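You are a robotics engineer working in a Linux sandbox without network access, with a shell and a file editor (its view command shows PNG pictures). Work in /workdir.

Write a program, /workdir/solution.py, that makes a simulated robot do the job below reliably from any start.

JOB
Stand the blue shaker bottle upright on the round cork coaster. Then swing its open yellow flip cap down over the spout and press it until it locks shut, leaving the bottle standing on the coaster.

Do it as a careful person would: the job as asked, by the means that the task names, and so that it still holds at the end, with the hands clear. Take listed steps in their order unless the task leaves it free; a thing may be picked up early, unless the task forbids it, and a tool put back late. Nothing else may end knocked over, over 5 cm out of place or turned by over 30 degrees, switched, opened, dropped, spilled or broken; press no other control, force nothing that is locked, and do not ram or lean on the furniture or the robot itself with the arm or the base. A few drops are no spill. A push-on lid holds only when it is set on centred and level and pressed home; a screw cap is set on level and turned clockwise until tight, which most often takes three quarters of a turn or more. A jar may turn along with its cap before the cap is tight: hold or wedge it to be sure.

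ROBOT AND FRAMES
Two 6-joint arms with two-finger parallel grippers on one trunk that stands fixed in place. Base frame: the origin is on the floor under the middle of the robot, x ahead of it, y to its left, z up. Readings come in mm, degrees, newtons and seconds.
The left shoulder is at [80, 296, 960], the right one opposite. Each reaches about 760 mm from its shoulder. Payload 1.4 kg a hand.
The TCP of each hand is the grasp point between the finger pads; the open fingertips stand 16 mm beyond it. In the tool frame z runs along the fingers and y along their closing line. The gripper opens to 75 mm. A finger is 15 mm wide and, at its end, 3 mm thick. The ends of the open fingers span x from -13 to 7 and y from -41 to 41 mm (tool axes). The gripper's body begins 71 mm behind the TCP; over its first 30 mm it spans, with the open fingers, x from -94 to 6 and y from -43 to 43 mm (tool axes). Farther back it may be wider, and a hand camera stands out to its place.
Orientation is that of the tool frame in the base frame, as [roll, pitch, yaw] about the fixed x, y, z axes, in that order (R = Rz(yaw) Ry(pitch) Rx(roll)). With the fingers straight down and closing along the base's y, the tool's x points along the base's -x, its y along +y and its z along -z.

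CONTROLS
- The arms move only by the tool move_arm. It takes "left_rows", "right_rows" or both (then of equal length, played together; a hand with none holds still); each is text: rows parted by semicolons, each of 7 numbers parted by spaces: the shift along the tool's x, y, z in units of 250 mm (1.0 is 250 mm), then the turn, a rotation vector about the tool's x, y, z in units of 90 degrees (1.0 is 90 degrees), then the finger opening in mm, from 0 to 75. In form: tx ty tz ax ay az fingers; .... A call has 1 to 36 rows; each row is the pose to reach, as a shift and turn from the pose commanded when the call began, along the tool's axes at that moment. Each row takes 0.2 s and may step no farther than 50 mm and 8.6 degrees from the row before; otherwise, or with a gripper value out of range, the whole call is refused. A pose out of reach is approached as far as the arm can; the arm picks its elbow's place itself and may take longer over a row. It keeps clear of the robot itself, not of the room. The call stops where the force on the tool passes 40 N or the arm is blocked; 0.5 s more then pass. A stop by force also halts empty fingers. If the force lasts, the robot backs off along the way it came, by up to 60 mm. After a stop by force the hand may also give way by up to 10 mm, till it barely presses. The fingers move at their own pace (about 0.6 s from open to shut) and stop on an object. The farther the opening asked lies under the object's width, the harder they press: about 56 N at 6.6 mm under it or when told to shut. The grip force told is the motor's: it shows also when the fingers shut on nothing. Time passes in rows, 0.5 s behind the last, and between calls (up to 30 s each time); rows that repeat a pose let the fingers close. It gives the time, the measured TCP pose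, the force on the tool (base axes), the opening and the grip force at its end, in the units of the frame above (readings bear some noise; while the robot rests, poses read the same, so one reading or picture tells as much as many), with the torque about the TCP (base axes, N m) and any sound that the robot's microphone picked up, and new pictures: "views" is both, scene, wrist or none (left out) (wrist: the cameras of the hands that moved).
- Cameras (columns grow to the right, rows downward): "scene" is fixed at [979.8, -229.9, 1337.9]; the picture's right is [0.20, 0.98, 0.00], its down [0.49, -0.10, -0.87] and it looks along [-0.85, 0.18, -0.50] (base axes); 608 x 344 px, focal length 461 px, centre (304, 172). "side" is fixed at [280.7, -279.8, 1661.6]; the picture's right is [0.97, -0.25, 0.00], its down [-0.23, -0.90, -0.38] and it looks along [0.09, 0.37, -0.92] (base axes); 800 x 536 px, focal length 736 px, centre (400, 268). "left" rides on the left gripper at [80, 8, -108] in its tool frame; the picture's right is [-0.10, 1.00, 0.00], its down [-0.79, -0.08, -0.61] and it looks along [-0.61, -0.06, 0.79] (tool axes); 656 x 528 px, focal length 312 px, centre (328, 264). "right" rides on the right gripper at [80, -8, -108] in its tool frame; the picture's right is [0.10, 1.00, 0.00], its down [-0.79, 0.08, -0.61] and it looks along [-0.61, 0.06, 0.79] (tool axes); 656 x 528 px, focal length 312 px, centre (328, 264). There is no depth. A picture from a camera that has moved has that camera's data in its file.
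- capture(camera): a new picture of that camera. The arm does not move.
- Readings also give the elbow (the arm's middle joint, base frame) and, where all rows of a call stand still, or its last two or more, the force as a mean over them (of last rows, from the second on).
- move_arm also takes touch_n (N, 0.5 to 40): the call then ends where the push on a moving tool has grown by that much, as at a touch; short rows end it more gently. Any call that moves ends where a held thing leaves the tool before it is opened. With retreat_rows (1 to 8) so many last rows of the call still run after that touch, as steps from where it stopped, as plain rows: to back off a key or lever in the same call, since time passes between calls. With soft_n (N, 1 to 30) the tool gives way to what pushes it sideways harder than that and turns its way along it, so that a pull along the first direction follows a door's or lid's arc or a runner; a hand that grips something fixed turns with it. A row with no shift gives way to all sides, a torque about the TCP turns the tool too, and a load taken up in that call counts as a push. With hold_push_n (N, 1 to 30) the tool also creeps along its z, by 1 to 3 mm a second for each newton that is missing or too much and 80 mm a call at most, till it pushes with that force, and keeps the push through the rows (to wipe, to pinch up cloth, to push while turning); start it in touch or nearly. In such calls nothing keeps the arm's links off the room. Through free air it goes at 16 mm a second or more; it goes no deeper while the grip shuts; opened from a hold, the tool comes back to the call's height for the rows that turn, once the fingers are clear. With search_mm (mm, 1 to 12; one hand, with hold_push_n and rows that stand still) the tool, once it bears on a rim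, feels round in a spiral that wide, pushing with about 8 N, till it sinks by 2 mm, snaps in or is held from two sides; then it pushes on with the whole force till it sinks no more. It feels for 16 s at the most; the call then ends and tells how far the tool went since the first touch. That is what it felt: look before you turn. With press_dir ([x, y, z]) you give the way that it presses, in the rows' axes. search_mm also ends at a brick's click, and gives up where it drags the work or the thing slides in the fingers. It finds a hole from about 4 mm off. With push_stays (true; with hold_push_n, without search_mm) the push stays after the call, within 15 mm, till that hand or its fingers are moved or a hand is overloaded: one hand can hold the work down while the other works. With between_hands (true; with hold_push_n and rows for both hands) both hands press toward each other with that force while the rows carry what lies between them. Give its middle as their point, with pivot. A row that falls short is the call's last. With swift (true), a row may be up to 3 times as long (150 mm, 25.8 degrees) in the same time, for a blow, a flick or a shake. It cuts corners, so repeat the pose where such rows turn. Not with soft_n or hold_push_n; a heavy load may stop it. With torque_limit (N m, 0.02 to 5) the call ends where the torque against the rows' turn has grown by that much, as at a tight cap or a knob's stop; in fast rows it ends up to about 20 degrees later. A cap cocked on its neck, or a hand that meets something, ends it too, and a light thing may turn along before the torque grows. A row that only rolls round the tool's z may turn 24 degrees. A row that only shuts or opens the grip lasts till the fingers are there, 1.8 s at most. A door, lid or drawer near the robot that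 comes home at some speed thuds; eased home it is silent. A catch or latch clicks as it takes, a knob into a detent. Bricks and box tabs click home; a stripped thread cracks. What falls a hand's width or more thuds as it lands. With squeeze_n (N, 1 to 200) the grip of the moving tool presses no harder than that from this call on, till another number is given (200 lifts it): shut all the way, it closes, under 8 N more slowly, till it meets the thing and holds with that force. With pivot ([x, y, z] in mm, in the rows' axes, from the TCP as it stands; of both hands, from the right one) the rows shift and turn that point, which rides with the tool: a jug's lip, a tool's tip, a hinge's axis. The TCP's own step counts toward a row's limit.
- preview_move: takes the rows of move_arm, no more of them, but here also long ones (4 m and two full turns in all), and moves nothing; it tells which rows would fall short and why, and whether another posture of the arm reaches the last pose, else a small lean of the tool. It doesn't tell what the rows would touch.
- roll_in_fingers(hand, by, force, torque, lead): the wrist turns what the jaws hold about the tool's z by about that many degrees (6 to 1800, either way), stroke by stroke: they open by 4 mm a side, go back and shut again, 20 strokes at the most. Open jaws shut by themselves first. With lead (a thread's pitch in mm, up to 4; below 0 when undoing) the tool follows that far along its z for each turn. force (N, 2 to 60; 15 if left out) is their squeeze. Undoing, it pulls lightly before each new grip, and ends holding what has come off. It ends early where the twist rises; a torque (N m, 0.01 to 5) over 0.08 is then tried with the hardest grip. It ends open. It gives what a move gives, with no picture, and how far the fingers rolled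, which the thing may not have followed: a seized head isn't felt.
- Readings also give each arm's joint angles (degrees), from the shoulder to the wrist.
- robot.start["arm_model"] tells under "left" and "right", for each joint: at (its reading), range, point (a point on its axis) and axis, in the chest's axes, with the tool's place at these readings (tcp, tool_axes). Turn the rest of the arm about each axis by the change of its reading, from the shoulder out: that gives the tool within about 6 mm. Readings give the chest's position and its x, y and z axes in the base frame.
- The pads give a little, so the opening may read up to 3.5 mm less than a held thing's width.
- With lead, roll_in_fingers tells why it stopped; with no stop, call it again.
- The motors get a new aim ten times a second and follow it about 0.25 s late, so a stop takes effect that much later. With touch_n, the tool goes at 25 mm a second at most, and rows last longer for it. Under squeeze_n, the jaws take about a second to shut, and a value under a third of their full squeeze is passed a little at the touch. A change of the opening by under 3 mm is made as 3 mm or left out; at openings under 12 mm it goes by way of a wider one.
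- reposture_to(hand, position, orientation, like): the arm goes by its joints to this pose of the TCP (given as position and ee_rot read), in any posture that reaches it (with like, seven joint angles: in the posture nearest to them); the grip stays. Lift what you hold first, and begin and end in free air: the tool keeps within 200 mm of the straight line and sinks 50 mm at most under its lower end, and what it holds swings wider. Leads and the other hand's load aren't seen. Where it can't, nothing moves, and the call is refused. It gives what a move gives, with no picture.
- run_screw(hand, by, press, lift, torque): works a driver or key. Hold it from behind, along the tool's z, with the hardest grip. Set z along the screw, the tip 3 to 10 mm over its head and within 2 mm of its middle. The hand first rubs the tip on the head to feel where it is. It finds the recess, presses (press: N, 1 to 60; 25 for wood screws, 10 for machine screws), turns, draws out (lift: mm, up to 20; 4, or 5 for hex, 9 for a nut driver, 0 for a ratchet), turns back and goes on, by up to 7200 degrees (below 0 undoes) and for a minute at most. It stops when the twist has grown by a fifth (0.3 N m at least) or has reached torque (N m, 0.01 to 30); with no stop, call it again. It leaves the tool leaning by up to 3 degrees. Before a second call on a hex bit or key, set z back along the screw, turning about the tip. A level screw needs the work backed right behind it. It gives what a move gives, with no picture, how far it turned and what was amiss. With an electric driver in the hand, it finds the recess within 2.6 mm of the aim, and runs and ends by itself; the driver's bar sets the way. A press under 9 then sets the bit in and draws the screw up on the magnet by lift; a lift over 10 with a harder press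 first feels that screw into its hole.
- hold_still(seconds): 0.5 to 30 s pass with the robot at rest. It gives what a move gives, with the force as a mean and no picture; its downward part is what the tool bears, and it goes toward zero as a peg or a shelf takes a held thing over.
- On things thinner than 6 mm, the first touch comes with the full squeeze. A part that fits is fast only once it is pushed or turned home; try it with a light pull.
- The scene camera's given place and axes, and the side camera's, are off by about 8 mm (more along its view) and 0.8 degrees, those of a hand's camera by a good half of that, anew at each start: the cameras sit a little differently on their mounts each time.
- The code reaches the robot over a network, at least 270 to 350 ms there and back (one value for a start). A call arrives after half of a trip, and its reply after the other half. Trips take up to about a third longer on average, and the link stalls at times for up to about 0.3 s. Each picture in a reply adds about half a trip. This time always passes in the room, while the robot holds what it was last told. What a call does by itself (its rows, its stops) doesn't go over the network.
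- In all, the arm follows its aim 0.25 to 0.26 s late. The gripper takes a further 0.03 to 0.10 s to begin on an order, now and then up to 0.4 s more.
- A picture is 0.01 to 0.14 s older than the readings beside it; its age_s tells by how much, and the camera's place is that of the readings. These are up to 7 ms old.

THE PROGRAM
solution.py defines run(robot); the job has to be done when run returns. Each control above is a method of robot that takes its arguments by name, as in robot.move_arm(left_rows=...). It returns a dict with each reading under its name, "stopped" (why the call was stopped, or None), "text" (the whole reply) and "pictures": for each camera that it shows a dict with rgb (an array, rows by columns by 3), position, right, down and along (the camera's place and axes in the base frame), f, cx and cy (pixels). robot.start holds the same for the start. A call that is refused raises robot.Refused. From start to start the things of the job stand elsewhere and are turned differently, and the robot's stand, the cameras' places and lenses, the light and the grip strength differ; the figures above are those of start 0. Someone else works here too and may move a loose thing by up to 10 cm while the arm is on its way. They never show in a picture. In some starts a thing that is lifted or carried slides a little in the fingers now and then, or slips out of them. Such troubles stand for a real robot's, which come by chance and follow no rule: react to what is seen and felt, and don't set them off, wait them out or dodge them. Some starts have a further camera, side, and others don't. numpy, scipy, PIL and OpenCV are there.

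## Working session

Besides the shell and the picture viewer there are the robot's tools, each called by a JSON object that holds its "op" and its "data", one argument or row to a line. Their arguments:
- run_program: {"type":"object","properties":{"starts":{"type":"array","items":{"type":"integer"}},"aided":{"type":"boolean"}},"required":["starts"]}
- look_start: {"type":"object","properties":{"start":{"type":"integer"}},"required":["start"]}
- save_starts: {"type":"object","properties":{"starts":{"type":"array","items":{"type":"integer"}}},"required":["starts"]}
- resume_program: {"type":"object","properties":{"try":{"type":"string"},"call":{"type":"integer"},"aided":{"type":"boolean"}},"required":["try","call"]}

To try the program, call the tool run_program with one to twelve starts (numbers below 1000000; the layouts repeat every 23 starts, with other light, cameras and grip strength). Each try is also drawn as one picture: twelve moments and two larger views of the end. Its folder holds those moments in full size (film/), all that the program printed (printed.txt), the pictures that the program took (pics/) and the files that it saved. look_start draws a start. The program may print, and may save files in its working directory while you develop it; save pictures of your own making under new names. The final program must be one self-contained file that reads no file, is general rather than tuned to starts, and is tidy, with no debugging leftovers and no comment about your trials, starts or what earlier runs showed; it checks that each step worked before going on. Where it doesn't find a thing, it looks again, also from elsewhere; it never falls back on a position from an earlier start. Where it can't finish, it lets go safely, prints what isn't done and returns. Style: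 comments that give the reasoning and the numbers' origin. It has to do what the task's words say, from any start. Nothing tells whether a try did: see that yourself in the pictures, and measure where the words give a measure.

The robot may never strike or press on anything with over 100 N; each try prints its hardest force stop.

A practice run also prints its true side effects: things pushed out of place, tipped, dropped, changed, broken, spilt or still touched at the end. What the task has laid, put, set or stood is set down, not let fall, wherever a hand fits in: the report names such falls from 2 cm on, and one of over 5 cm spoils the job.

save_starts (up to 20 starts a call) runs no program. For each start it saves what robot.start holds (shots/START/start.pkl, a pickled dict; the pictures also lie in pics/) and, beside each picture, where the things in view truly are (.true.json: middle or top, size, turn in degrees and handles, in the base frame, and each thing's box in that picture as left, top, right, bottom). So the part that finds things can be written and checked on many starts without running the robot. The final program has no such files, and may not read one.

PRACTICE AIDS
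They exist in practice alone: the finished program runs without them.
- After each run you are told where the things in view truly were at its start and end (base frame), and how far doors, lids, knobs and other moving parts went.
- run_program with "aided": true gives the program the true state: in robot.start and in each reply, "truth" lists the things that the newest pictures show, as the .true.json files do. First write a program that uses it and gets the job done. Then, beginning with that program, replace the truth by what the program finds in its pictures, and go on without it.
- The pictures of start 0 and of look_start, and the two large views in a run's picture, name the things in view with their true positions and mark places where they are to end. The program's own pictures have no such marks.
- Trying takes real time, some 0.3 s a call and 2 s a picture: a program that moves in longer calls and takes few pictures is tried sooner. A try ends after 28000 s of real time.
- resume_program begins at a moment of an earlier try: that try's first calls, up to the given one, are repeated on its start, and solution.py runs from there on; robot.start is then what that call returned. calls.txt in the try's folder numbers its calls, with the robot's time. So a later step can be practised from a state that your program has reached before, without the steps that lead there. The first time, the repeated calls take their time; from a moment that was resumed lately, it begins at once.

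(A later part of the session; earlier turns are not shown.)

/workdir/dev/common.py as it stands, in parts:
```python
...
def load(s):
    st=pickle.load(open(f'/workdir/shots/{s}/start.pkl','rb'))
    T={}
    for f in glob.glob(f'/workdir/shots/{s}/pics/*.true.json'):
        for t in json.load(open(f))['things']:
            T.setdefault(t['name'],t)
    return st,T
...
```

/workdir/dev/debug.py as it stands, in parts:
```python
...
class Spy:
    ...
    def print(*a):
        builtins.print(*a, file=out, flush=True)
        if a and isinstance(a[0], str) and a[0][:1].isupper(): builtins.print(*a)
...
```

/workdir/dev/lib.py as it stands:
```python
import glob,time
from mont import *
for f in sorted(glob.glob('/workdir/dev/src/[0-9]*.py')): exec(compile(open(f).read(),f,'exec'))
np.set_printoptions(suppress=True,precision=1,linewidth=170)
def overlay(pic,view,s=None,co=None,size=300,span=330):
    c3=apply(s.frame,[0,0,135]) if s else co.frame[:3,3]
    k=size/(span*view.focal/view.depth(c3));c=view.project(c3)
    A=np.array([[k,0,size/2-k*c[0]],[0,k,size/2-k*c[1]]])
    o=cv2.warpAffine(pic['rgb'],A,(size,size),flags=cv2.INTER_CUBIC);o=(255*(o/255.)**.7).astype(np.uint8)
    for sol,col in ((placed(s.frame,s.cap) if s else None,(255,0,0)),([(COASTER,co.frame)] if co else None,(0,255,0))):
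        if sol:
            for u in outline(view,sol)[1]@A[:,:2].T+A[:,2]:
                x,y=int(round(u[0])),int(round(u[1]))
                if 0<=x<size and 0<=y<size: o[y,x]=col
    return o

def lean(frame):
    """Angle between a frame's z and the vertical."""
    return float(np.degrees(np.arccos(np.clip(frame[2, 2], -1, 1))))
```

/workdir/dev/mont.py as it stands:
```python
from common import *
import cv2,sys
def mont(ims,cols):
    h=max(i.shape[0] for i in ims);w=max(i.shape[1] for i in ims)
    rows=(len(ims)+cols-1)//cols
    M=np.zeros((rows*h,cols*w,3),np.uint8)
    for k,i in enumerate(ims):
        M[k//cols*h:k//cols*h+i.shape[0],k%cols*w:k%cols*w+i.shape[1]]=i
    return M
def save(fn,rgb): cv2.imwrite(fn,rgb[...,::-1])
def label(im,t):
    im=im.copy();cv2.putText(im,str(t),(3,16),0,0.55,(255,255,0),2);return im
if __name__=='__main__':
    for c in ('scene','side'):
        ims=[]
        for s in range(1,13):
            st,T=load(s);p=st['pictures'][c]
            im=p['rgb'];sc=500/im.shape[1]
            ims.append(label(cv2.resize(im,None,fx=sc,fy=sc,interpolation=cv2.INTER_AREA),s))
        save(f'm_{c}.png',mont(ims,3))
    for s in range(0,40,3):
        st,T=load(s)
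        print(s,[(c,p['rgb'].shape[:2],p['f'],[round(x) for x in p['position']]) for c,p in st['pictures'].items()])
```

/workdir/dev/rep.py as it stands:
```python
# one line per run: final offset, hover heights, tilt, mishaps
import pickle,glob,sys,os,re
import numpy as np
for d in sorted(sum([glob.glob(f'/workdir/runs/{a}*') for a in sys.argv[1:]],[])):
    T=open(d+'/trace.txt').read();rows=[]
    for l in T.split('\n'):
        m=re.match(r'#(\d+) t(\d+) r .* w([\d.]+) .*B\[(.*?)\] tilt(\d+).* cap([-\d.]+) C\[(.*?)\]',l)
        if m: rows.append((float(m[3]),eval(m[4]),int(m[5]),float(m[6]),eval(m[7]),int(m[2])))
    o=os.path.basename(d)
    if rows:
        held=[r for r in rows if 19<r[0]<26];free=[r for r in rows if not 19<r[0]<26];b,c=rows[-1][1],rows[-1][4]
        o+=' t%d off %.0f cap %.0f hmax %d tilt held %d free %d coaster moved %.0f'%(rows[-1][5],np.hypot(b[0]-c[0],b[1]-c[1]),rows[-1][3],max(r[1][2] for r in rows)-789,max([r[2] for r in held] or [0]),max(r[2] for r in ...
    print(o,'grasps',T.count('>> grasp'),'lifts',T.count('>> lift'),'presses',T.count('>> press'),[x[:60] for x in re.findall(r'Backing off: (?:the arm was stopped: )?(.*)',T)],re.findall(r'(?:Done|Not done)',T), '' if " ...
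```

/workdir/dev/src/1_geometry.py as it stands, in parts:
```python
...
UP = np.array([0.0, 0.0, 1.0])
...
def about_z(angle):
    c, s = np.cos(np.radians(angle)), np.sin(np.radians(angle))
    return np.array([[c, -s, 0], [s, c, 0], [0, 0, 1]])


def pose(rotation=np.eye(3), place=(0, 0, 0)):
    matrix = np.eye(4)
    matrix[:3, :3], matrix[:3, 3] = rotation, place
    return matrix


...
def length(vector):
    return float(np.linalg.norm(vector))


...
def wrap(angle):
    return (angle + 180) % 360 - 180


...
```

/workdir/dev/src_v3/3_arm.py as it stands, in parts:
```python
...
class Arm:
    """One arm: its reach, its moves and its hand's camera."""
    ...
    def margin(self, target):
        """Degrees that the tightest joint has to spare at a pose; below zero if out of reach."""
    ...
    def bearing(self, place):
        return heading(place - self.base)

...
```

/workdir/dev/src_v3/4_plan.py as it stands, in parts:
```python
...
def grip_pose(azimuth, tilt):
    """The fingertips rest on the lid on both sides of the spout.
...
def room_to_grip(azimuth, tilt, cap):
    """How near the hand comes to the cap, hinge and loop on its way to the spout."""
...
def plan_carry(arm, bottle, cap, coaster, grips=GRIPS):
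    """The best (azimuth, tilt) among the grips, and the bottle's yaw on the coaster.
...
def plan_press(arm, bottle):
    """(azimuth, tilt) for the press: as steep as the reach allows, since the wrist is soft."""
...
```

{"op": "run_program", "data": {
  "starts": [11,12,13,16,17,18,19,22,15,9,0],
  "aided": true
}}

```text
start 11: the program ran to its end; ended at 179 s after 93 calls; force stops 0; side effects: none; picture: runs/021_start11/film.png
truly, at the start (base frame, mm): shaker bottle middle [594.0, -209.0, 789.0], turned -16.0 degrees; coaster middle [482.0, 6.0, 708.0], turned 149.0 degrees; flip cap middle [607.0, -164.0, 930.0], turned to 120.0 degrees (shut 0.0, open 140.0); shaker lid middle [594.0, -209.0, 881.0], turned -16.0 degrees; carry loop middle [606.0, -165.0, 907.0], turned to 80.0 degrees (shut 0.0, open 95.0); pothos in a red pot middle [547.0, 389.0, 884.0], turned -45.0 degrees; first walnut drawer middle [175.0, 223.0, 622.0], slid to 0.0 (shut 0.0, open 270.0); plant saucer middle [555.0, 400.0, 714.0], turned -45.0 degrees; second walnut drawer middle [610.0, -213.0, 622.0], slid to 0.0 (shut 0.0, open 270.0); dark cloth middle [394.0, 602.0, 721.0], its own corners [[365.0, 601.0, 706.0], [369.0, 525.0, 721.0], [510.0, 566.0, 706.0], [407.0, 672.0, 706.0]], 37% lying open
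truly, at the end (base frame, mm): shaker bottle middle [487.0, 9.0, 795.0], turned 45.0 degrees; coaster middle [482.0, 7.0, 708.0], turned 149.0 degrees; flip cap middle [494.0, 1.0, 913.0], turned to -0.0 degrees (shut 0.0, open 140.0); carry loop middle [455.0, 42.0, 912.0], turned to 80.7 degrees (shut 0.0, open 95.0); shaker lid middle [487.0, 9.0, 887.0], turned 45.0 degrees; pothos in a red pot middle [547.0, 389.0, 884.0], turned -45.0 degrees; dark cloth middle [394.0, 602.0, 721.0], its own corners [[365.0, 601.0, 706.0], [369.0, 525.0, 721.0], [510.0, 566.0, 706.0], [407.0, 672.0, 706.0]], 37% lying open; plant saucer middle [555.0, 400.0, 714.0], turned -45.0 degrees
truly, parts that move: flip cap turns from 0 (shut) to 140 (open) degrees: 120 at the start, -0 to 120.8 on the way, -0 at the end; carry loop turns from 0 (shut) to 95 (open) degrees: 80 at the start, 80 to 80.7 on the way, 80.7 at the end; first walnut drawer slides from 0 (shut) to 270 (open) mm: 0 at the start, 0 to 0 on the way, 0 at the end; second walnut drawer slides from 0 (shut) to 270 (open) mm: 0 at the start, 0 to 0 on the way, 0 at the end
Fault ('survey', 'bottle', [-100, 0, 0], -25)
Done: the bottle stands on the coaster and its cap is locked.

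start 12: the program ran to its end; ended at 221 s after 108 calls; force stops 0; side effects: none; picture: runs/021_start12/film.png
truly, at the start (base frame, mm): shaker bottle middle [564.0, -15.0, 789.0], turned 29.0 degrees; coaster middle [330.0, 159.0, 708.0], turned -136.0 degrees; flip cap middle [541.0, 27.0, 930.0], turned to 120.0 degrees (shut 0.0, open 140.0); carry loop middle [541.0, 25.0, 907.0], turned to 80.0 degrees (shut 0.0, open 95.0); pothos in a red pot middle [476.0, 460.0, 884.0], turned -45.0 degrees; shaker lid middle [564.0, -15.0, 881.0], turned 29.0 degrees; plant saucer middle [484.0, 470.0, 714.0], turned -45.0 degrees; second walnut drawer middle [540.0, -142.0, 622.0], slid to 0.0 (shut 0.0, open 270.0); mug middle [735.0, 71.0, 752.0], turned -85.0 degrees
truly, at the end (base frame, mm): shaker bottle middle [336.0, 156.0, 795.0], turned 72.0 degrees; coaster middle [330.0, 159.0, 708.0], turned -137.0 degrees; flip cap middle [347.0, 153.0, 913.0], turned to -0.0 degrees (shut 0.0, open 140.0); carry loop middle [293.0, 170.0, 912.0], turned to 80.9 degrees (shut 0.0, open 95.0); shaker lid middle [336.0, 156.0, 887.0], turned 72.0 degrees; pothos in a red pot middle [476.0, 460.0, 884.0], turned -45.0 degrees; plant saucer middle [484.0, 470.0, 714.0], turned -45.0 degrees
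truly, parts that move: flip cap turns from 0 (shut) to 140 (open) degrees: 120 at the start, -0 to 121 on the way, -0 at the end; carry loop turns from 0 (shut) to 95 (open) degrees: 80 at the start, 80 to 80.9 on the way, 80.9 at the end; second walnut drawer slides from 0 (shut) to 270 (open) mm: 0 at the start, 0 to 0 on the way, 0 at the end; first walnut drawer slides from 0 (shut) to 270 (open) mm: 0 at the start, 0 to 0 on the way, 0 at the end
Fault ('survey', 'bottle', [70, -70, 0], 0)
Done: the bottle stands on the coaster and its cap is locked.

start 13: the program ran to its end; ended at 220 s after 121 calls; force stops 0; side effects: none; picture: runs/021_start13/film.png
truly, at the start (base frame, mm): shaker bottle middle [631.0, -111.0, 789.0], turned -92.0 degrees; coaster middle [460.0, -88.0, 708.0], turned -154.0 degrees; flip cap middle [679.0, -112.0, 930.0], turned to 120.0 degrees (shut 0.0, open 140.0); first walnut drawer middle [210.0, 258.0, 622.0], slid to 0.0 (shut 0.0, open 270.0); shaker lid middle [631.0, -111.0, 881.0], turned -92.0 degrees; pothos in a red pot middle [582.0, 425.0, 884.0], turned -45.0 degrees; carry loop middle [677.0, -112.0, 907.0], turned to 80.0 degrees (shut 0.0, open 95.0); plant saucer middle [590.0, 435.0, 714.0], turned -45.0 degrees; second walnut drawer middle [646.0, -177.0, 622.0], slid to 0.0 (shut 0.0, open 270.0); dark cloth middle [429.0, 637.0, 721.0], its own corners [[401.0, 637.0, 706.0], [405.0, 561.0, 721.0], [545.0, 602.0, 706.0], [442.0, 707.0, 706.0]], 37% lying open
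truly, at the end (base frame, mm): shaker bottle middle [465.0, -84.0, 795.0], turned -150.0 degrees; coaster middle [461.0, -88.0, 708.0], turned -154.0 degrees; flip cap middle [459.0, -74.0, 913.0], turned to -0.0 degrees (shut 0.0, open 140.0); carry loop middle [488.0, -123.0, 912.0], turned to 80.9 degrees (shut 0.0, open 95.0); shaker lid middle [465.0, -84.0, 887.0], turned -150.0 degrees; first walnut drawer middle [210.0, 258.0, 622.0], slid to 0.0 (shut 0.0, open 270.0); pothos in a red pot middle [582.0, 425.0, 884.0], turned -45.0 degrees
truly, parts that move: flip cap turns from 0 (shut) to 140 (open) degrees: 120 at the start, -0 to 121 on the way, -0 at the end; first walnut drawer slides from 0 (shut) to 270 (open) mm: 0 at the start, 0 to 0 on the way, 0 at the end; carry loop turns from 0 (shut) to 95 (open) degrees: 80 at the start, 80 to 80.9 on the way, 80.9 at the end; second walnut drawer slides from 0 (shut) to 270 (open) mm: 0 at the start, 0 to 0 on the way, 0 at the end
Fault ('sight', 'bottle', [-70, 70, 0], 0)
Backing off: the bottle has moved
Done: the bottle stands on the coaster and its cap is locked.

start 16: the program ran to its end; ended at 237 s after 116 calls; force stops 0; side effects: none; picture: runs/021_start16/film.png
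truly, at the start (base frame, mm): shaker bottle middle [639.0, -78.0, 789.0], turned -15.0 degrees; coaster middle [412.0, -45.0, 708.0], turned -138.0 degrees; flip cap middle [651.0, -33.0, 930.0], turned to 120.0 degrees (shut 0.0, open 140.0); pothos in a red pot middle [512.0, 425.0, 884.0], turned -45.0 degrees; plant saucer middle [520.0, 435.0, 714.0], turned -45.0 degrees; first walnut drawer middle [139.0, 258.0, 622.0], slid to 0.0 (shut 0.0, open 270.0); shaker lid middle [639.0, -78.0, 881.0], turned -15.0 degrees; second walnut drawer middle [575.0, -177.0, 622.0], slid to 0.0 (shut 0.0, open 270.0); carry loop middle [651.0, -35.0, 907.0], turned to 80.0 degrees (shut 0.0, open 95.0); dark cloth middle [358.0, 637.0, 721.0], its own corners [[330.0, 637.0, 706.0], [334.0, 561.0, 721.0], [474.0, 602.0, 706.0], [372.0, 707.0, 706.0]], 37% lying open
truly, at the end (base frame, mm): shaker bottle middle [418.0, -45.0, 795.0], turned 27.0 degrees; coaster middle [412.0, -44.0, 708.0], turned -138.0 degrees; flip cap middle [423.0, -55.0, 913.0], turned to -0.0 degrees (shut 0.0, open 140.0); carry loop middle [397.0, -5.0, 912.0], turned to 80.9 degrees (shut 0.0, open 95.0); shaker lid middle [418.0, -45.0, 887.0], turned 27.0 degrees; pothos in a red pot middle [512.0, 425.0, 884.0], turned -45.0 degrees; plant saucer middle [520.0, 435.0, 714.0], turned -45.0 degrees; dark cloth middle [358.0, 637.0, 721.0], its own corners [[330.0, 637.0, 706.0], [334.0, 561.0, 721.0], [474.0, 602.0, 706.0], [372.0, 707.0, 706.0]], 37% lying open
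truly, parts that move: flip cap turns from 0 (shut) to 140 (open) degrees: 120 at the start, -0 to 121.2 on the way, -0 at the end; first walnut drawer slides from 0 (shut) to 270 (open) mm: 0 at the start, 0 to 0 on the way, 0 at the end; second walnut drawer slides from 0 (shut) to 270 (open) mm: 0 at the start, 0 to 0 on the way, 0 at the end; carry loop turns from 0 (shut) to 95 (open) degrees: 80 at the start, 80 to 80.9 on the way, 80.9 at the end; spray bottle trigger turns from 0 (shut) to 20 (open) degrees: -0 at the start, -0 to -0 on the way, -0 at the end
Fault ('sight', 'bottle', [70, 30, 0], 20)
Backing off: the bottle has moved
Done: the bottle stands on the coaster and its cap is locked.

start 17: the program ran to its end; ended at 204 s after 103 calls; force stops 0; side effects: none; picture: runs/021_start17/film.png
truly, at the start (base frame, mm): shaker bottle middle [493.0, -149.0, 789.0], turned 161.0 degrees; coaster middle [363.0, 84.0, 708.0], turned -52.0 degrees; flip cap middle [477.0, -194.0, 930.0], turned to 120.0 degrees (shut 0.0, open 140.0); carry loop middle [478.0, -192.0, 907.0], turned to 80.0 degrees (shut 0.0, open 95.0); shaker lid middle [493.0, -149.0, 881.0], turned 161.0 degrees; pothos in a red pot middle [512.0, 425.0, 884.0], turned -45.0 degrees; plant saucer middle [520.0, 435.0, 714.0], turned -45.0 degrees; second walnut drawer middle [575.0, -177.0, 622.0], slid to 0.0 (shut 0.0, open 270.0); dark cloth middle [358.0, 637.0, 721.0], its own corners [[330.0, 637.0, 706.0], [334.0, 561.0, 721.0], [474.0, 602.0, 706.0], [372.0, 707.0, 706.0]], 37% lying open
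truly, at the end (base frame, mm): shaker bottle middle [367.0, 90.0, 795.0], turned -163.0 degrees; coaster middle [363.0, 84.0, 708.0], turned -52.0 degrees; flip cap middle [364.0, 100.0, 913.0], turned to -0.0 degrees (shut 0.0, open 140.0); carry loop middle [381.0, 46.0, 912.0], turned to 80.7 degrees (shut 0.0, open 95.0); shaker lid middle [367.0, 90.0, 887.0], turned -163.0 degrees; pothos in a red pot middle [512.0, 425.0, 884.0], turned -45.0 degrees; plant saucer middle [520.0, 435.0, 714.0], turned -45.0 degrees; dark cloth middle [358.0, 637.0, 721.0], its own corners [[330.0, 637.0, 706.0], [334.0, 561.0, 721.0], [474.0, 602.0, 706.0], [372.0, 707.0, 706.0]], 37% lying open
truly, parts that move: flip cap turns from 0 (shut) to 140 (open) degrees: 120 at the start, -0 to 120.8 on the way, -0 at the end; carry loop turns from 0 (shut) to 95 (open) degrees: 80 at the start, 80 to 80.7 on the way, 80.7 at the end; second walnut drawer slides from 0 (shut) to 270 (open) mm: 0 at the start, 0 to 0 on the way, 0 at the end; first walnut drawer slides from 0 (shut) to 270 (open) mm: 0 at the start, 0 to 0 on the way, 0 at the end
Fault ('sight', 'bottle', [0, -50, 0], 0)
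Backing off: the bottle has moved
Done: the bottle stands on the coaster and its cap is locked.

start 18: the program ran to its end; ended at 205 s after 105 calls; force stops 0; side effects: none; picture: runs/021_start18/film.png
truly, at the start (base frame, mm): shaker bottle middle [564.0, -34.0, 789.0], turned -74.0 degrees; coaster middle [474.0, 66.0, 708.0], turned 55.0 degrees; flip cap middle [610.0, -21.0, 930.0], turned to 120.0 degrees (shut 0.0, open 140.0); pothos in a red pot middle [512.0, 425.0, 884.0], turned -45.0 degrees; plant saucer middle [520.0, 435.0, 714.0], turned -45.0 degrees; shaker lid middle [564.0, -34.0, 881.0], turned -74.0 degrees; second walnut drawer middle [575.0, -177.0, 622.0], slid to 0.0 (shut 0.0, open 270.0); carry loop middle [608.0, -22.0, 907.0], turned to 80.0 degrees (shut 0.0, open 95.0); dark cloth middle [358.0, 637.0, 721.0], its own corners [[330.0, 637.0, 706.0], [334.0, 561.0, 721.0], [474.0, 602.0, 706.0], [372.0, 707.0, 706.0]], 37% lying open
truly, at the end (base frame, mm): shaker bottle middle [475.0, 66.0, 795.0], turned -147.0 degrees; coaster middle [475.0, 66.0, 708.0], turned 55.0 degrees; flip cap middle [469.0, 76.0, 913.0], turned to -0.0 degrees (shut 0.0, open 140.0); carry loop middle [500.0, 28.0, 912.0], turned to 80.8 degrees (shut 0.0, open 95.0); shaker lid middle [475.0, 66.0, 887.0], turned -147.0 degrees; pothos in a red pot middle [512.0, 425.0, 884.0], turned -45.0 degrees; plant saucer middle [520.0, 435.0, 714.0], turned -45.0 degrees; dark cloth middle [358.0, 637.0, 721.0], its own corners [[330.0, 637.0, 706.0], [334.0, 561.0, 721.0], [474.0, 602.0, 706.0], [372.0, 707.0, 706.0]], 37% lying open
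truly, parts that move: flip cap turns from 0 (shut) to 140 (open) degrees: 120 at the start, -0 to 120.8 on the way, -0 at the end; second walnut drawer slides from 0 (shut) to 270 (open) mm: 0 at the start, 0 to 0 on the way, 0 at the end; carry loop turns from 0 (shut) to 95 (open) degrees: 80 at the start, 80 to 80.8 on the way, 80.8 at the end; first walnut drawer slides from 0 (shut) to 270 (open) mm: 0 at the start, 0 to 0 on the way, 0 at the end
Fault ('survey', 'coaster', [0, -100, 0], 0)
Done: the bottle stands on the coaster and its cap is locked.

start 19: the program ran to its end; ended at 221 s after 115 calls; force stops 0; side effects: none; picture: runs/021_start19/film.png
truly, at the start (base frame, mm): shaker bottle middle [649.0, -71.0, 789.0], turned -154.0 degrees; coaster middle [403.0, -38.0, 708.0], turned -64.0 degrees; flip cap middle [670.0, -113.0, 930.0], turned to 120.0 degrees (shut 0.0, open 140.0); pothos in a red pot middle [512.0, 425.0, 884.0], turned -45.0 degrees; plant saucer middle [520.0, 435.0, 714.0], turned -45.0 degrees; carry loop middle [669.0, -112.0, 907.0], turned to 80.0 degrees (shut 0.0, open 95.0); second walnut drawer middle [575.0, -177.0, 622.0], slid to 0.0 (shut 0.0, open 270.0); shaker lid middle [649.0, -71.0, 881.0], turned -154.0 degrees; dark cloth middle [358.0, 637.0, 721.0], its own corners [[330.0, 637.0, 706.0], [334.0, 561.0, 721.0], [474.0, 602.0, 706.0], [372.0, 707.0, 706.0]], 37% lying open
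truly, at the end (base frame, mm): shaker bottle middle [409.0, -35.0, 795.0], turned -147.0 degrees; coaster middle [404.0, -38.0, 708.0], turned -64.0 degrees; flip cap middle [403.0, -25.0, 913.0], turned to -0.0 degrees (shut 0.0, open 140.0); carry loop middle [433.0, -73.0, 912.0], turned to 81.0 degrees (shut 0.0, open 95.0); shaker lid middle [409.0, -35.0, 887.0], turned -147.0 degrees; pothos in a red pot middle [512.0, 425.0, 884.0], turned -45.0 degrees; plant saucer middle [520.0, 435.0, 714.0], turned -45.0 degrees; dark cloth middle [358.0, 637.0, 721.0], its own corners [[330.0, 637.0, 706.0], [334.0, 561.0, 721.0], [474.0, 602.0, 706.0], [372.0, 707.0, 706.0]], 37% lying open
truly, parts that move: flip cap turns from 0 (shut) to 140 (open) degrees: 120 at the start, -0 to 121.3 on the way, -0 at the end; carry loop turns from 0 (shut) to 95 (open) degrees: 80 at the start, 80 to 81 on the way, 81 at the end; second walnut drawer slides from 0 (shut) to 270 (open) mm: 0 at the start, 0 to 0 on the way, 0 at the end; first walnut drawer slides from 0 (shut) to 270 (open) mm: 0 at the start, 0 to 0 on the way, 0 at the end
Fault ('survey', 'coaster', [90, 40, 0], 0)
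Done: the bottle stands on the coaster and its cap is locked.

start 22: the program ran to its end; ended at 215 s after 112 calls; force stops 0; side effects: none; picture: runs/021_start22/film.png
truly, at the start (base frame, mm): shaker bottle middle [603.0, -98.0, 789.0], turned 14.0 degrees; coaster middle [456.0, 169.0, 708.0], turned -57.0 degrees; flip cap middle [592.0, -52.0, 930.0], turned to 120.0 degrees (shut 0.0, open 140.0); shaker lid middle [603.0, -98.0, 881.0], turned 14.0 degrees; first walnut drawer middle [175.0, 293.0, 622.0], slid to 0.0 (shut 0.0, open 270.0); carry loop middle [592.0, -54.0, 907.0], turned to 80.0 degrees (shut 0.0, open 95.0); pothos in a red pot middle [547.0, 460.0, 884.0], turned -45.0 degrees; plant saucer middle [555.0, 470.0, 714.0], turned -45.0 degrees; second walnut drawer middle [610.0, -142.0, 622.0], slid to 0.0 (shut 0.0, open 270.0); dark cloth middle [394.0, 672.0, 721.0], its own corners [[365.0, 672.0, 706.0], [369.0, 596.0, 721.0], [510.0, 637.0, 706.0], [407.0, 742.0, 706.0]], 37% lying open
truly, at the end (base frame, mm): shaker bottle middle [461.0, 165.0, 795.0], turned 41.0 degrees; coaster middle [457.0, 167.0, 708.0], turned -58.0 degrees; flip cap middle [468.0, 156.0, 913.0], turned to -0.0 degrees (shut 0.0, open 140.0); carry loop middle [431.0, 199.0, 912.0], turned to 81.0 degrees (shut 0.0, open 95.0); shaker lid middle [461.0, 165.0, 887.0], turned 41.0 degrees; first walnut drawer middle [175.0, 293.0, 622.0], slid to 0.0 (shut 0.0, open 270.0); pothos in a red pot middle [547.0, 460.0, 884.0], turned -45.0 degrees
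truly, parts that move: flip cap turns from 0 (shut) to 140 (open) degrees: 120 at the start, -0 to 120.9 on the way, -0 at the end; first walnut drawer slides from 0 (shut) to 270 (open) mm: 0 at the start, 0 to 0 on the way, 0 at the end; carry loop turns from 0 (shut) to 95 (open) degrees: 80 at the start, 80 to 81 on the way, 81 at the end; second walnut drawer slides from 0 (shut) to 270 (open) mm: 0 at the start, 0 to 0 on the way, 0 at the end
Fault ('survey', 'coaster', [-70, -70, 0], 0)
Done: the bottle stands on the coaster and its cap is locked.

start 15: the program ran to its end; ended at 196 s after 104 calls; force stops 0; side effects: none; picture: runs/021_start15/film.png
truly, at the start (base frame, mm): shaker bottle middle [608.0, -153.0, 789.0], turned 91.0 degrees; coaster middle [407.0, 88.0, 708.0], turned -103.0 degrees; flip cap middle [561.0, -154.0, 930.0], turned to 120.0 degrees (shut 0.0, open 140.0); carry loop middle [563.0, -154.0, 907.0], turned to 80.0 degrees (shut 0.0, open 95.0); shaker lid middle [608.0, -153.0, 881.0], turned 91.0 degrees; pothos in a red pot middle [547.0, 389.0, 884.0], turned -45.0 degrees; first walnut drawer middle [175.0, 223.0, 622.0], slid to 0.0 (shut 0.0, open 270.0); plant saucer middle [555.0, 400.0, 714.0], turned -45.0 degrees; second walnut drawer middle [610.0, -213.0, 622.0], slid to 0.0 (shut 0.0, open 270.0); dark cloth middle [394.0, 602.0, 721.0], its own corners [[365.0, 601.0, 706.0], [369.0, 525.0, 721.0], [510.0, 566.0, 706.0], [407.0, 672.0, 706.0]], 37% lying open
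truly, at the end (base frame, mm): shaker bottle middle [412.0, 84.0, 795.0], turned 120.0 degrees; coaster middle [407.0, 88.0, 708.0], turned -103.0 degrees; flip cap middle [422.0, 90.0, 913.0], turned to -0.0 degrees (shut 0.0, open 140.0); carry loop middle [373.0, 62.0, 912.0], turned to 80.8 degrees (shut 0.0, open 95.0); shaker lid middle [412.0, 84.0, 887.0], turned 120.0 degrees; pothos in a red pot middle [547.0, 389.0, 884.0], turned -45.0 degrees; dark cloth middle [394.0, 602.0, 721.0], its own corners [[365.0, 601.0, 706.0], [369.0, 525.0, 721.0], [510.0, 566.0, 706.0], [407.0, 672.0, 706.0]], 37% lying open; plant saucer middle [555.0, 400.0, 714.0], turned -45.0 degrees
truly, parts that move: flip cap turns from 0 (shut) to 140 (open) degrees: 120 at the start, -0 to 121.1 on the way, -0 at the end; carry loop turns from 0 (shut) to 95 (open) degrees: 80 at the start, 80 to 80.8 on the way, 80.8 at the end; first walnut drawer slides from 0 (shut) to 270 (open) mm: 0 at the start, 0 to 0 on the way, 0 at the end; second walnut drawer slides from 0 (shut) to 270 (open) mm: 0 at the start, 0 to 0 on the way, 0 at the end
Fault ('survey', 'coaster', [30, 25, 0], 0)
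Done: the bottle stands on the coaster and its cap is locked.

start 9: the program ran to its end; ended at 177 s after 89 calls; force stops 0; side effects: none; picture: runs/021_start9/film.png
truly, at the start (base frame, mm): shaker bottle middle [559.0, -194.0, 789.0], turned -41.0 degrees; coaster middle [502.0, -33.0, 708.0], turned 0.0 degrees; flip cap middle [590.0, -159.0, 930.0], turned to 120.0 degrees (shut 0.0, open 140.0); shaker lid middle [559.0, -194.0, 881.0], turned -41.0 degrees; carry loop middle [589.0, -160.0, 907.0], turned to 80.0 degrees (shut 0.0, open 95.0); pothos in a red pot middle [547.0, 389.0, 884.0], turned -45.0 degrees; first walnut drawer middle [175.0, 223.0, 622.0], slid to 0.0 (shut 0.0, open 270.0); plant saucer middle [555.0, 400.0, 714.0], turned -45.0 degrees; second walnut drawer middle [610.0, -213.0, 622.0], slid to 0.0 (shut 0.0, open 270.0); dark cloth middle [394.0, 602.0, 721.0], its own corners [[365.0, 601.0, 706.0], [369.0, 525.0, 721.0], [510.0, 566.0, 706.0], [407.0, 672.0, 706.0]], 37% lying open
truly, at the end (base frame, mm): shaker bottle middle [504.0, -32.0, 795.0], turned 46.0 degrees; coaster middle [502.0, -32.0, 708.0], turned 0.0 degrees; flip cap middle [512.0, -40.0, 913.0], turned to -0.0 degrees (shut 0.0, open 140.0); carry loop middle [472.0, 0.0, 912.0], turned to 80.7 degrees (shut 0.0, open 95.0); shaker lid middle [504.0, -32.0, 887.0], turned 46.0 degrees; pothos in a red pot middle [547.0, 389.0, 884.0], turned -45.0 degrees; dark cloth middle [394.0, 602.0, 721.0], its own corners [[365.0, 601.0, 706.0], [369.0, 525.0, 721.0], [510.0, 566.0, 706.0], [407.0, 672.0, 706.0]], 37% lying open; plant saucer middle [555.0, 400.0, 714.0], turned -45.0 degrees
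truly, parts that move: flip cap turns from 0 (shut) to 140 (open) degrees: 120 at the start, -0 to 120.9 on the way, -0 at the end; carry loop turns from 0 (shut) to 95 (open) degrees: 80 at the start, 80 to 80.7 on the way, 80.7 at the end; first walnut drawer slides from 0 (shut) to 270 (open) mm: 0 at the start, 0 to 0 on the way, 0 at the end; second walnut drawer slides from 0 (shut) to 270 (open) mm: 0 at the start, 0 to 0 on the way, 0 at the end
Fault ('swing', 'bottle', [0, 90, 0], 0)
Done: the bottle stands on the coaster and its cap is locked.

start 0: the program ran to its end; ended at 160 s after 80 calls; force stops 0; side effects: none; picture: runs/021_start0/film.png
truly, at the start (base frame, mm): shaker bottle middle [491.0, -150.0, 789.0], turned -46.0 degrees; coaster middle [313.0, -25.0, 708.0], turned -3.0 degrees; flip cap middle [525.0, -117.0, 930.0], turned to 120.0 degrees (shut 0.0, open 140.0); shaker lid middle [491.0, -150.0, 881.0], turned -46.0 degrees; carry loop middle [523.0, -118.0, 907.0], turned to 80.0 degrees (shut 0.0, open 95.0); pothos in a red pot middle [476.0, 460.0, 884.0], turned -45.0 degrees; plant saucer middle [484.0, 470.0, 714.0], turned -45.0 degrees; second walnut drawer middle [540.0, -142.0, 622.0], slid to 0.0 (shut 0.0, open 270.0); mug middle [735.0, 71.0, 752.0], turned -85.0 degrees
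truly, at the end (base frame, mm): shaker bottle middle [310.0, -27.0, 795.0], turned 44.0 degrees; coaster middle [313.0, -24.0, 708.0], turned -4.0 degrees; flip cap middle [318.0, -35.0, 913.0], turned to -0.0 degrees (shut 0.0, open 140.0); carry loop middle [278.0, 6.0, 912.0], turned to 80.8 degrees (shut 0.0, open 95.0); shaker lid middle [310.0, -27.0, 887.0], turned 44.0 degrees; pothos in a red pot middle [476.0, 460.0, 884.0], turned -45.0 degrees; plant saucer middle [484.0, 470.0, 714.0], turned -45.0 degrees; first walnut drawer middle [104.0, 293.0, 622.0], slid to 0.0 (shut 0.0, open 270.0)
truly, parts that move: flip cap turns from 0 (shut) to 140 (open) degrees: 120 at the start, -0 to 121.9 on the way, -0 at the end; carry loop turns from 0 (shut) to 95 (open) degrees: 80 at the start, 80 to 80.8 on the way, 80.8 at the end; second walnut drawer slides from 0 (shut) to 270 (open) mm: 0 at the start, 0 to 0 on the way, 0 at the end; first walnut drawer slides from 0 (shut) to 270 (open) mm: 0 at the start, 0 to 0 on the way, 0 at the end
Fault ('drop', None, None, 0)
Backing off: the spout is not in the fingers
Done: the bottle stands on the coaster and its cap is locked.
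```

```bash
cd /workdir/dev && python rep.py 020 021 | cut -c1-170; cat t12.py; cat t7.py | head -40
```

```text
020_start10 t193 off 5 cap -0 hmax 28 tilt held 3 free 2 coaster moved 1 grasps 1 lifts 1 presses 1 [] ['Done'] 
021_start0 t158 off 4 cap -0 hmax 23 tilt held 3 free 0 coaster moved 1 grasps 1 lifts 1 presses 1 ['the spout is not in the fingers'] ['Done'] 
021_start11 t176 off 5 cap -0 hmax 28 tilt held 3 free 2 coaster moved 1 grasps 1 lifts 1 presses 1 [] ['Done'] 
021_start12 t219 off 7 cap -0 hmax 33 tilt held 3 free 2 coaster moved 0 grasps 1 lifts 1 presses 1 [] ['Done'] 
021_start13 t218 off 6 cap -0 hmax 28 tilt held 3 free 1 coaster moved 1 grasps 2 lifts 2 presses 1 ['the bottle has moved'] ['Done'] 
021_start15 t194 off 6 cap -0 hmax 33 tilt held 2 free 2 coaster moved 0 grasps 1 lifts 1 presses 1 [] ['Done'] 
021_start16 t234 off 6 cap -0 hmax 27 tilt held 4 free 2 coaster moved 1 grasps 2 lifts 2 presses 1 ['the bottle has moved'] ['Done'] 
021_start17 t202 off 7 cap -0 hmax 25 tilt held 3 free 2 coaster moved 0 grasps 2 lifts 1 presses 1 ['the bottle has moved'] ['Done'] 
021_start18 t203 off 0 cap -0 hmax 34 tilt held 6 free 1 coaster moved 1 grasps 1 lifts 1 presses 1 [] ['Done'] 
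021_start19 t219 off 6 cap -0 hmax 24 tilt held 3 free 2 coaster moved 1 grasps 1 lifts 2 presses 1 [] ['Done'] 
021_start22 t212 off 4 cap -0 hmax 29 tilt held 2 free 2 coaster moved 2 grasps 1 lifts 1 presses 1 [] ['Done'] 
021_start9 t175 off 2 cap -0 hmax 33 tilt held 3 free 1 coaster moved 1 grasps 1 lifts 1 presses 1 [] ['Done'] 
from lib import *
from multiprocessing import Pool
class R: pass
def one(s):
    rng=np.random.default_rng(s);o=[]
    st,T=load(s);r=R();r.start=st;a=Arm(r,'right')
    b=T['shaker bottle']
    for k in range(6):
        B=pose(about_z(b['yaw']-90),[*b['centre'][:2],705]);C=np.array([*T['coaster']['centre'][:2],705.])
        d=about_z(k*60+rng.uniform(0,60))[:,0]*100
        for which in 'BC':
            try: plan_carry(a,shifted(B,d) if which=='B' else B,120,C+d if which=='C' else C)
            except Mishap: o.append((which,(B[:2,3] if which=='B' else C[:2])+d[:2]))
    return s,o
for s,o in Pool(2).map(one,range(23)):
    if o: print(s,*[f'{w}{p.round()}' for w,p in o])
from lib import *
class R: pass
for s in range(23):
    st,T=load(s);r=R();r.start=st;a=Arm(r,'right')
    b=T['shaker bottle'];B=pose(about_z(b['yaw']-90),[*b['centre'][:2],705]);C=np.array([*T['coaster']['centre'][:2],705.])
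    t=time.time()
    try: (az,tilt),yaw=plan_carry(a,B,120,C)
    except Mishap as e: print(s,e);continue
    g=grip_pose(az,tilt);S=pose(about_z(yaw),C+UP*6);sw=plan_swing(a,S,120)
    print(s,B[:2,3],C[:2],'az',az,'tilt',tilt,'rel pick %.0f place %.0f'%(wrap(b['yaw']-90+az-a.bearing(B[:3,3])),wrap(yaw+az-a.bearing(C))),'m %.0f %.0f look %.0f'%(a.margin(B@g),a.margin(S@g),a.margin(B@look_pose(az,tilt))),'room %.0f'%room_to_grip(az,tilt,120),'swing %.0f'%sw[0],sw[1:],'rel %.0f'%wrap(yaw+sw[1]-a.bearing(C)),'%.1fs'%(time.time()-t))
```

```bash
cd /workdir/dev && cat > t25.py <<'EOF'
from lib import *
from multiprocessing import Pool
class R: pass
st,T=load(0);r=R();r.start=st;a=Arm(r,'right')
P=[]
for s in range(23):
    T=load(s)[1];P.append((*T['shaker bottle']['centre'][:2],*T['coaster']['centre'][:2],T['shaker bottle']['yaw'],*T['pothos in a red pot']['centre'][:2]))
P=np.array(P)
def one(s):
    rng=np.random.default_rng(s)
    b=P[rng.integers(23),:2]+rng.normal(0,30,2);c=P[rng.integers(23),2:4]+rng.normal(0,30,2);yaw=rng.uniform(-180,180)
    B=pose(about_z(yaw),[*b,705]);C=np.array([*c,705.])
    try:
        (az,tilt),y=plan_carry(a,B,120,C);g=grip_pose(az,tilt);S=pose(about_z(y),C+UP*6)
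        plan_press(a,S)
        return b,c,yaw,(az,tilt,min(a.margin(B@g),a.margin(S@g)),room_to_grip(az,tilt,120))
    except Mishap: return b,c,yaw,None
if __name__=='__main__':
    print(P[np.lexsort(P[:,5:].T)].astype(int))
    O=Pool(2).map(one,range(400))
    print('no plan',sum(o[3] is None for o in O))
    for b,c,yaw,p in O:
        if p is None or p[2]<6 or p[3]<5: print(b.round(),c.round(),'rel %.0f'%wrap(yaw-a.bearing(np.r_[b,0])),'dist %.0f %.0f'%(length(b-a.base[:2]),length(c-a.base[:2])),p and np.array(p))
EOF
OMP_NUM_THREADS=1 python t25.py
```

```text
[[ 616  -98  355  -51  109  547  389]
 [ 564 -136  412  101 -101  547  389]
 [ 581 -108  568   39   51  547  389]
 [ 559 -194  502  -33  -41  547  389]
 [ 654 -122  369   79   -6  547  389]
 [ 594 -209  482    6  -16  547  389]
 [ 608 -153  407   88   91  547  389]
 [ 701 -218  361  -54  -94  547  389]
 [ 704 -129  371  120  -59  512  425]
 [ 639  -78  412  -45  -15  512  425]
 [ 493 -149  363   84  161  512  425]
 [ 564  -34  474   66  -74  512  425]
 [ 649  -71  403  -38 -154  512  425]
 [ 631 -111  460  -88  -92  582  425]
 [ 491 -150  313  -25  -46  476  460]
 [ 621  -76  400   54  -67  476  460]
 [ 576 -165  434  113  165  476  460]
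 [ 517   22  379  -37  -26  476  460]
 [ 564  -15  330  159   29  476  460]
 [ 646 -133  366  206   51  476  460]
 [ 583  -17  450  165   42  547  460]
 [ 713  -72  507   35 -154  547  460]
 [ 603  -98  456  169   14  547  460]]
no plan 7
[683. -45.] [555.  81.] rel -37 dist 673 624 [70.  75.  24.9  5. ]
[651. -89.] [469. -12.] rel 5 dist 627 501 [10.  55.  27.8  4. ]
[719. -93.] [368.  36.] rel -30 dist 691 456 None
[635. -70.] [505.  35.] rel -20 dist 619 557 [60.  60.  19.4  4.4]
[ 656. -121.] [395.  88.] rel 23 dist 622 513 [-60.   60.   22.1   4.8]
[ 694. -113.] [ 428. -128.] rel 17 dist 661 406 [-10.   55.   10.2   4. ]
[ 767. -107.] [481.  38.] rel 6 dist 733 540 None
[665. -94.] [485. 138.] rel -18 dist 639 610 [10.  55.  24.4  4. ]
[646. -64.] [301. -91.] rel 26 dist 632 320 [-60.   60.   20.8   4.8]
[ 689. -108.] [432. 142.] rel 11 dist 657 577 [-10.   55.   13.4   4. ]
[713. -52.] [485.  -8.] rel -4 dist 699 516 None
[638. -77.] [372. -86.] rel 8 dist 620 378 [10.  55.  30.6  4. ]
[612.  -6.] [468. -47.] rel 7 dist 625 480 [10.  55.  28.1  4. ]
[698. -88.] [466. 154.] rel -12 dist 672 609 None
[641. -50.] [353. 146.] rel -2 dist 632 534 [10.  55.  27.7  4. ]
[ 681. -159.] [380. -30.] rel -21 dist 636 419 [60.  65.  19.8  3.8]
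[ 692. -135.] [519.  69.] rel 19 dist 653 589 [-10.   55.   15.2   4. ]
[ 713. -169.] [490. 210.] rel 13 dist 666 667 None
[ 737. -128.] [409. -72.] rel -33 dist 698 417 None
[ 666. -107.] [417. -67.] rel 11 dist 636 427 [ 0. 55. 25.  4.]
[627. -39.] [290. -28.] rel -4 dist 624 356 [10.  55.  32.3  4. ]
[731. -87.] [564.  40.] rel -2 dist 704 607 None
```

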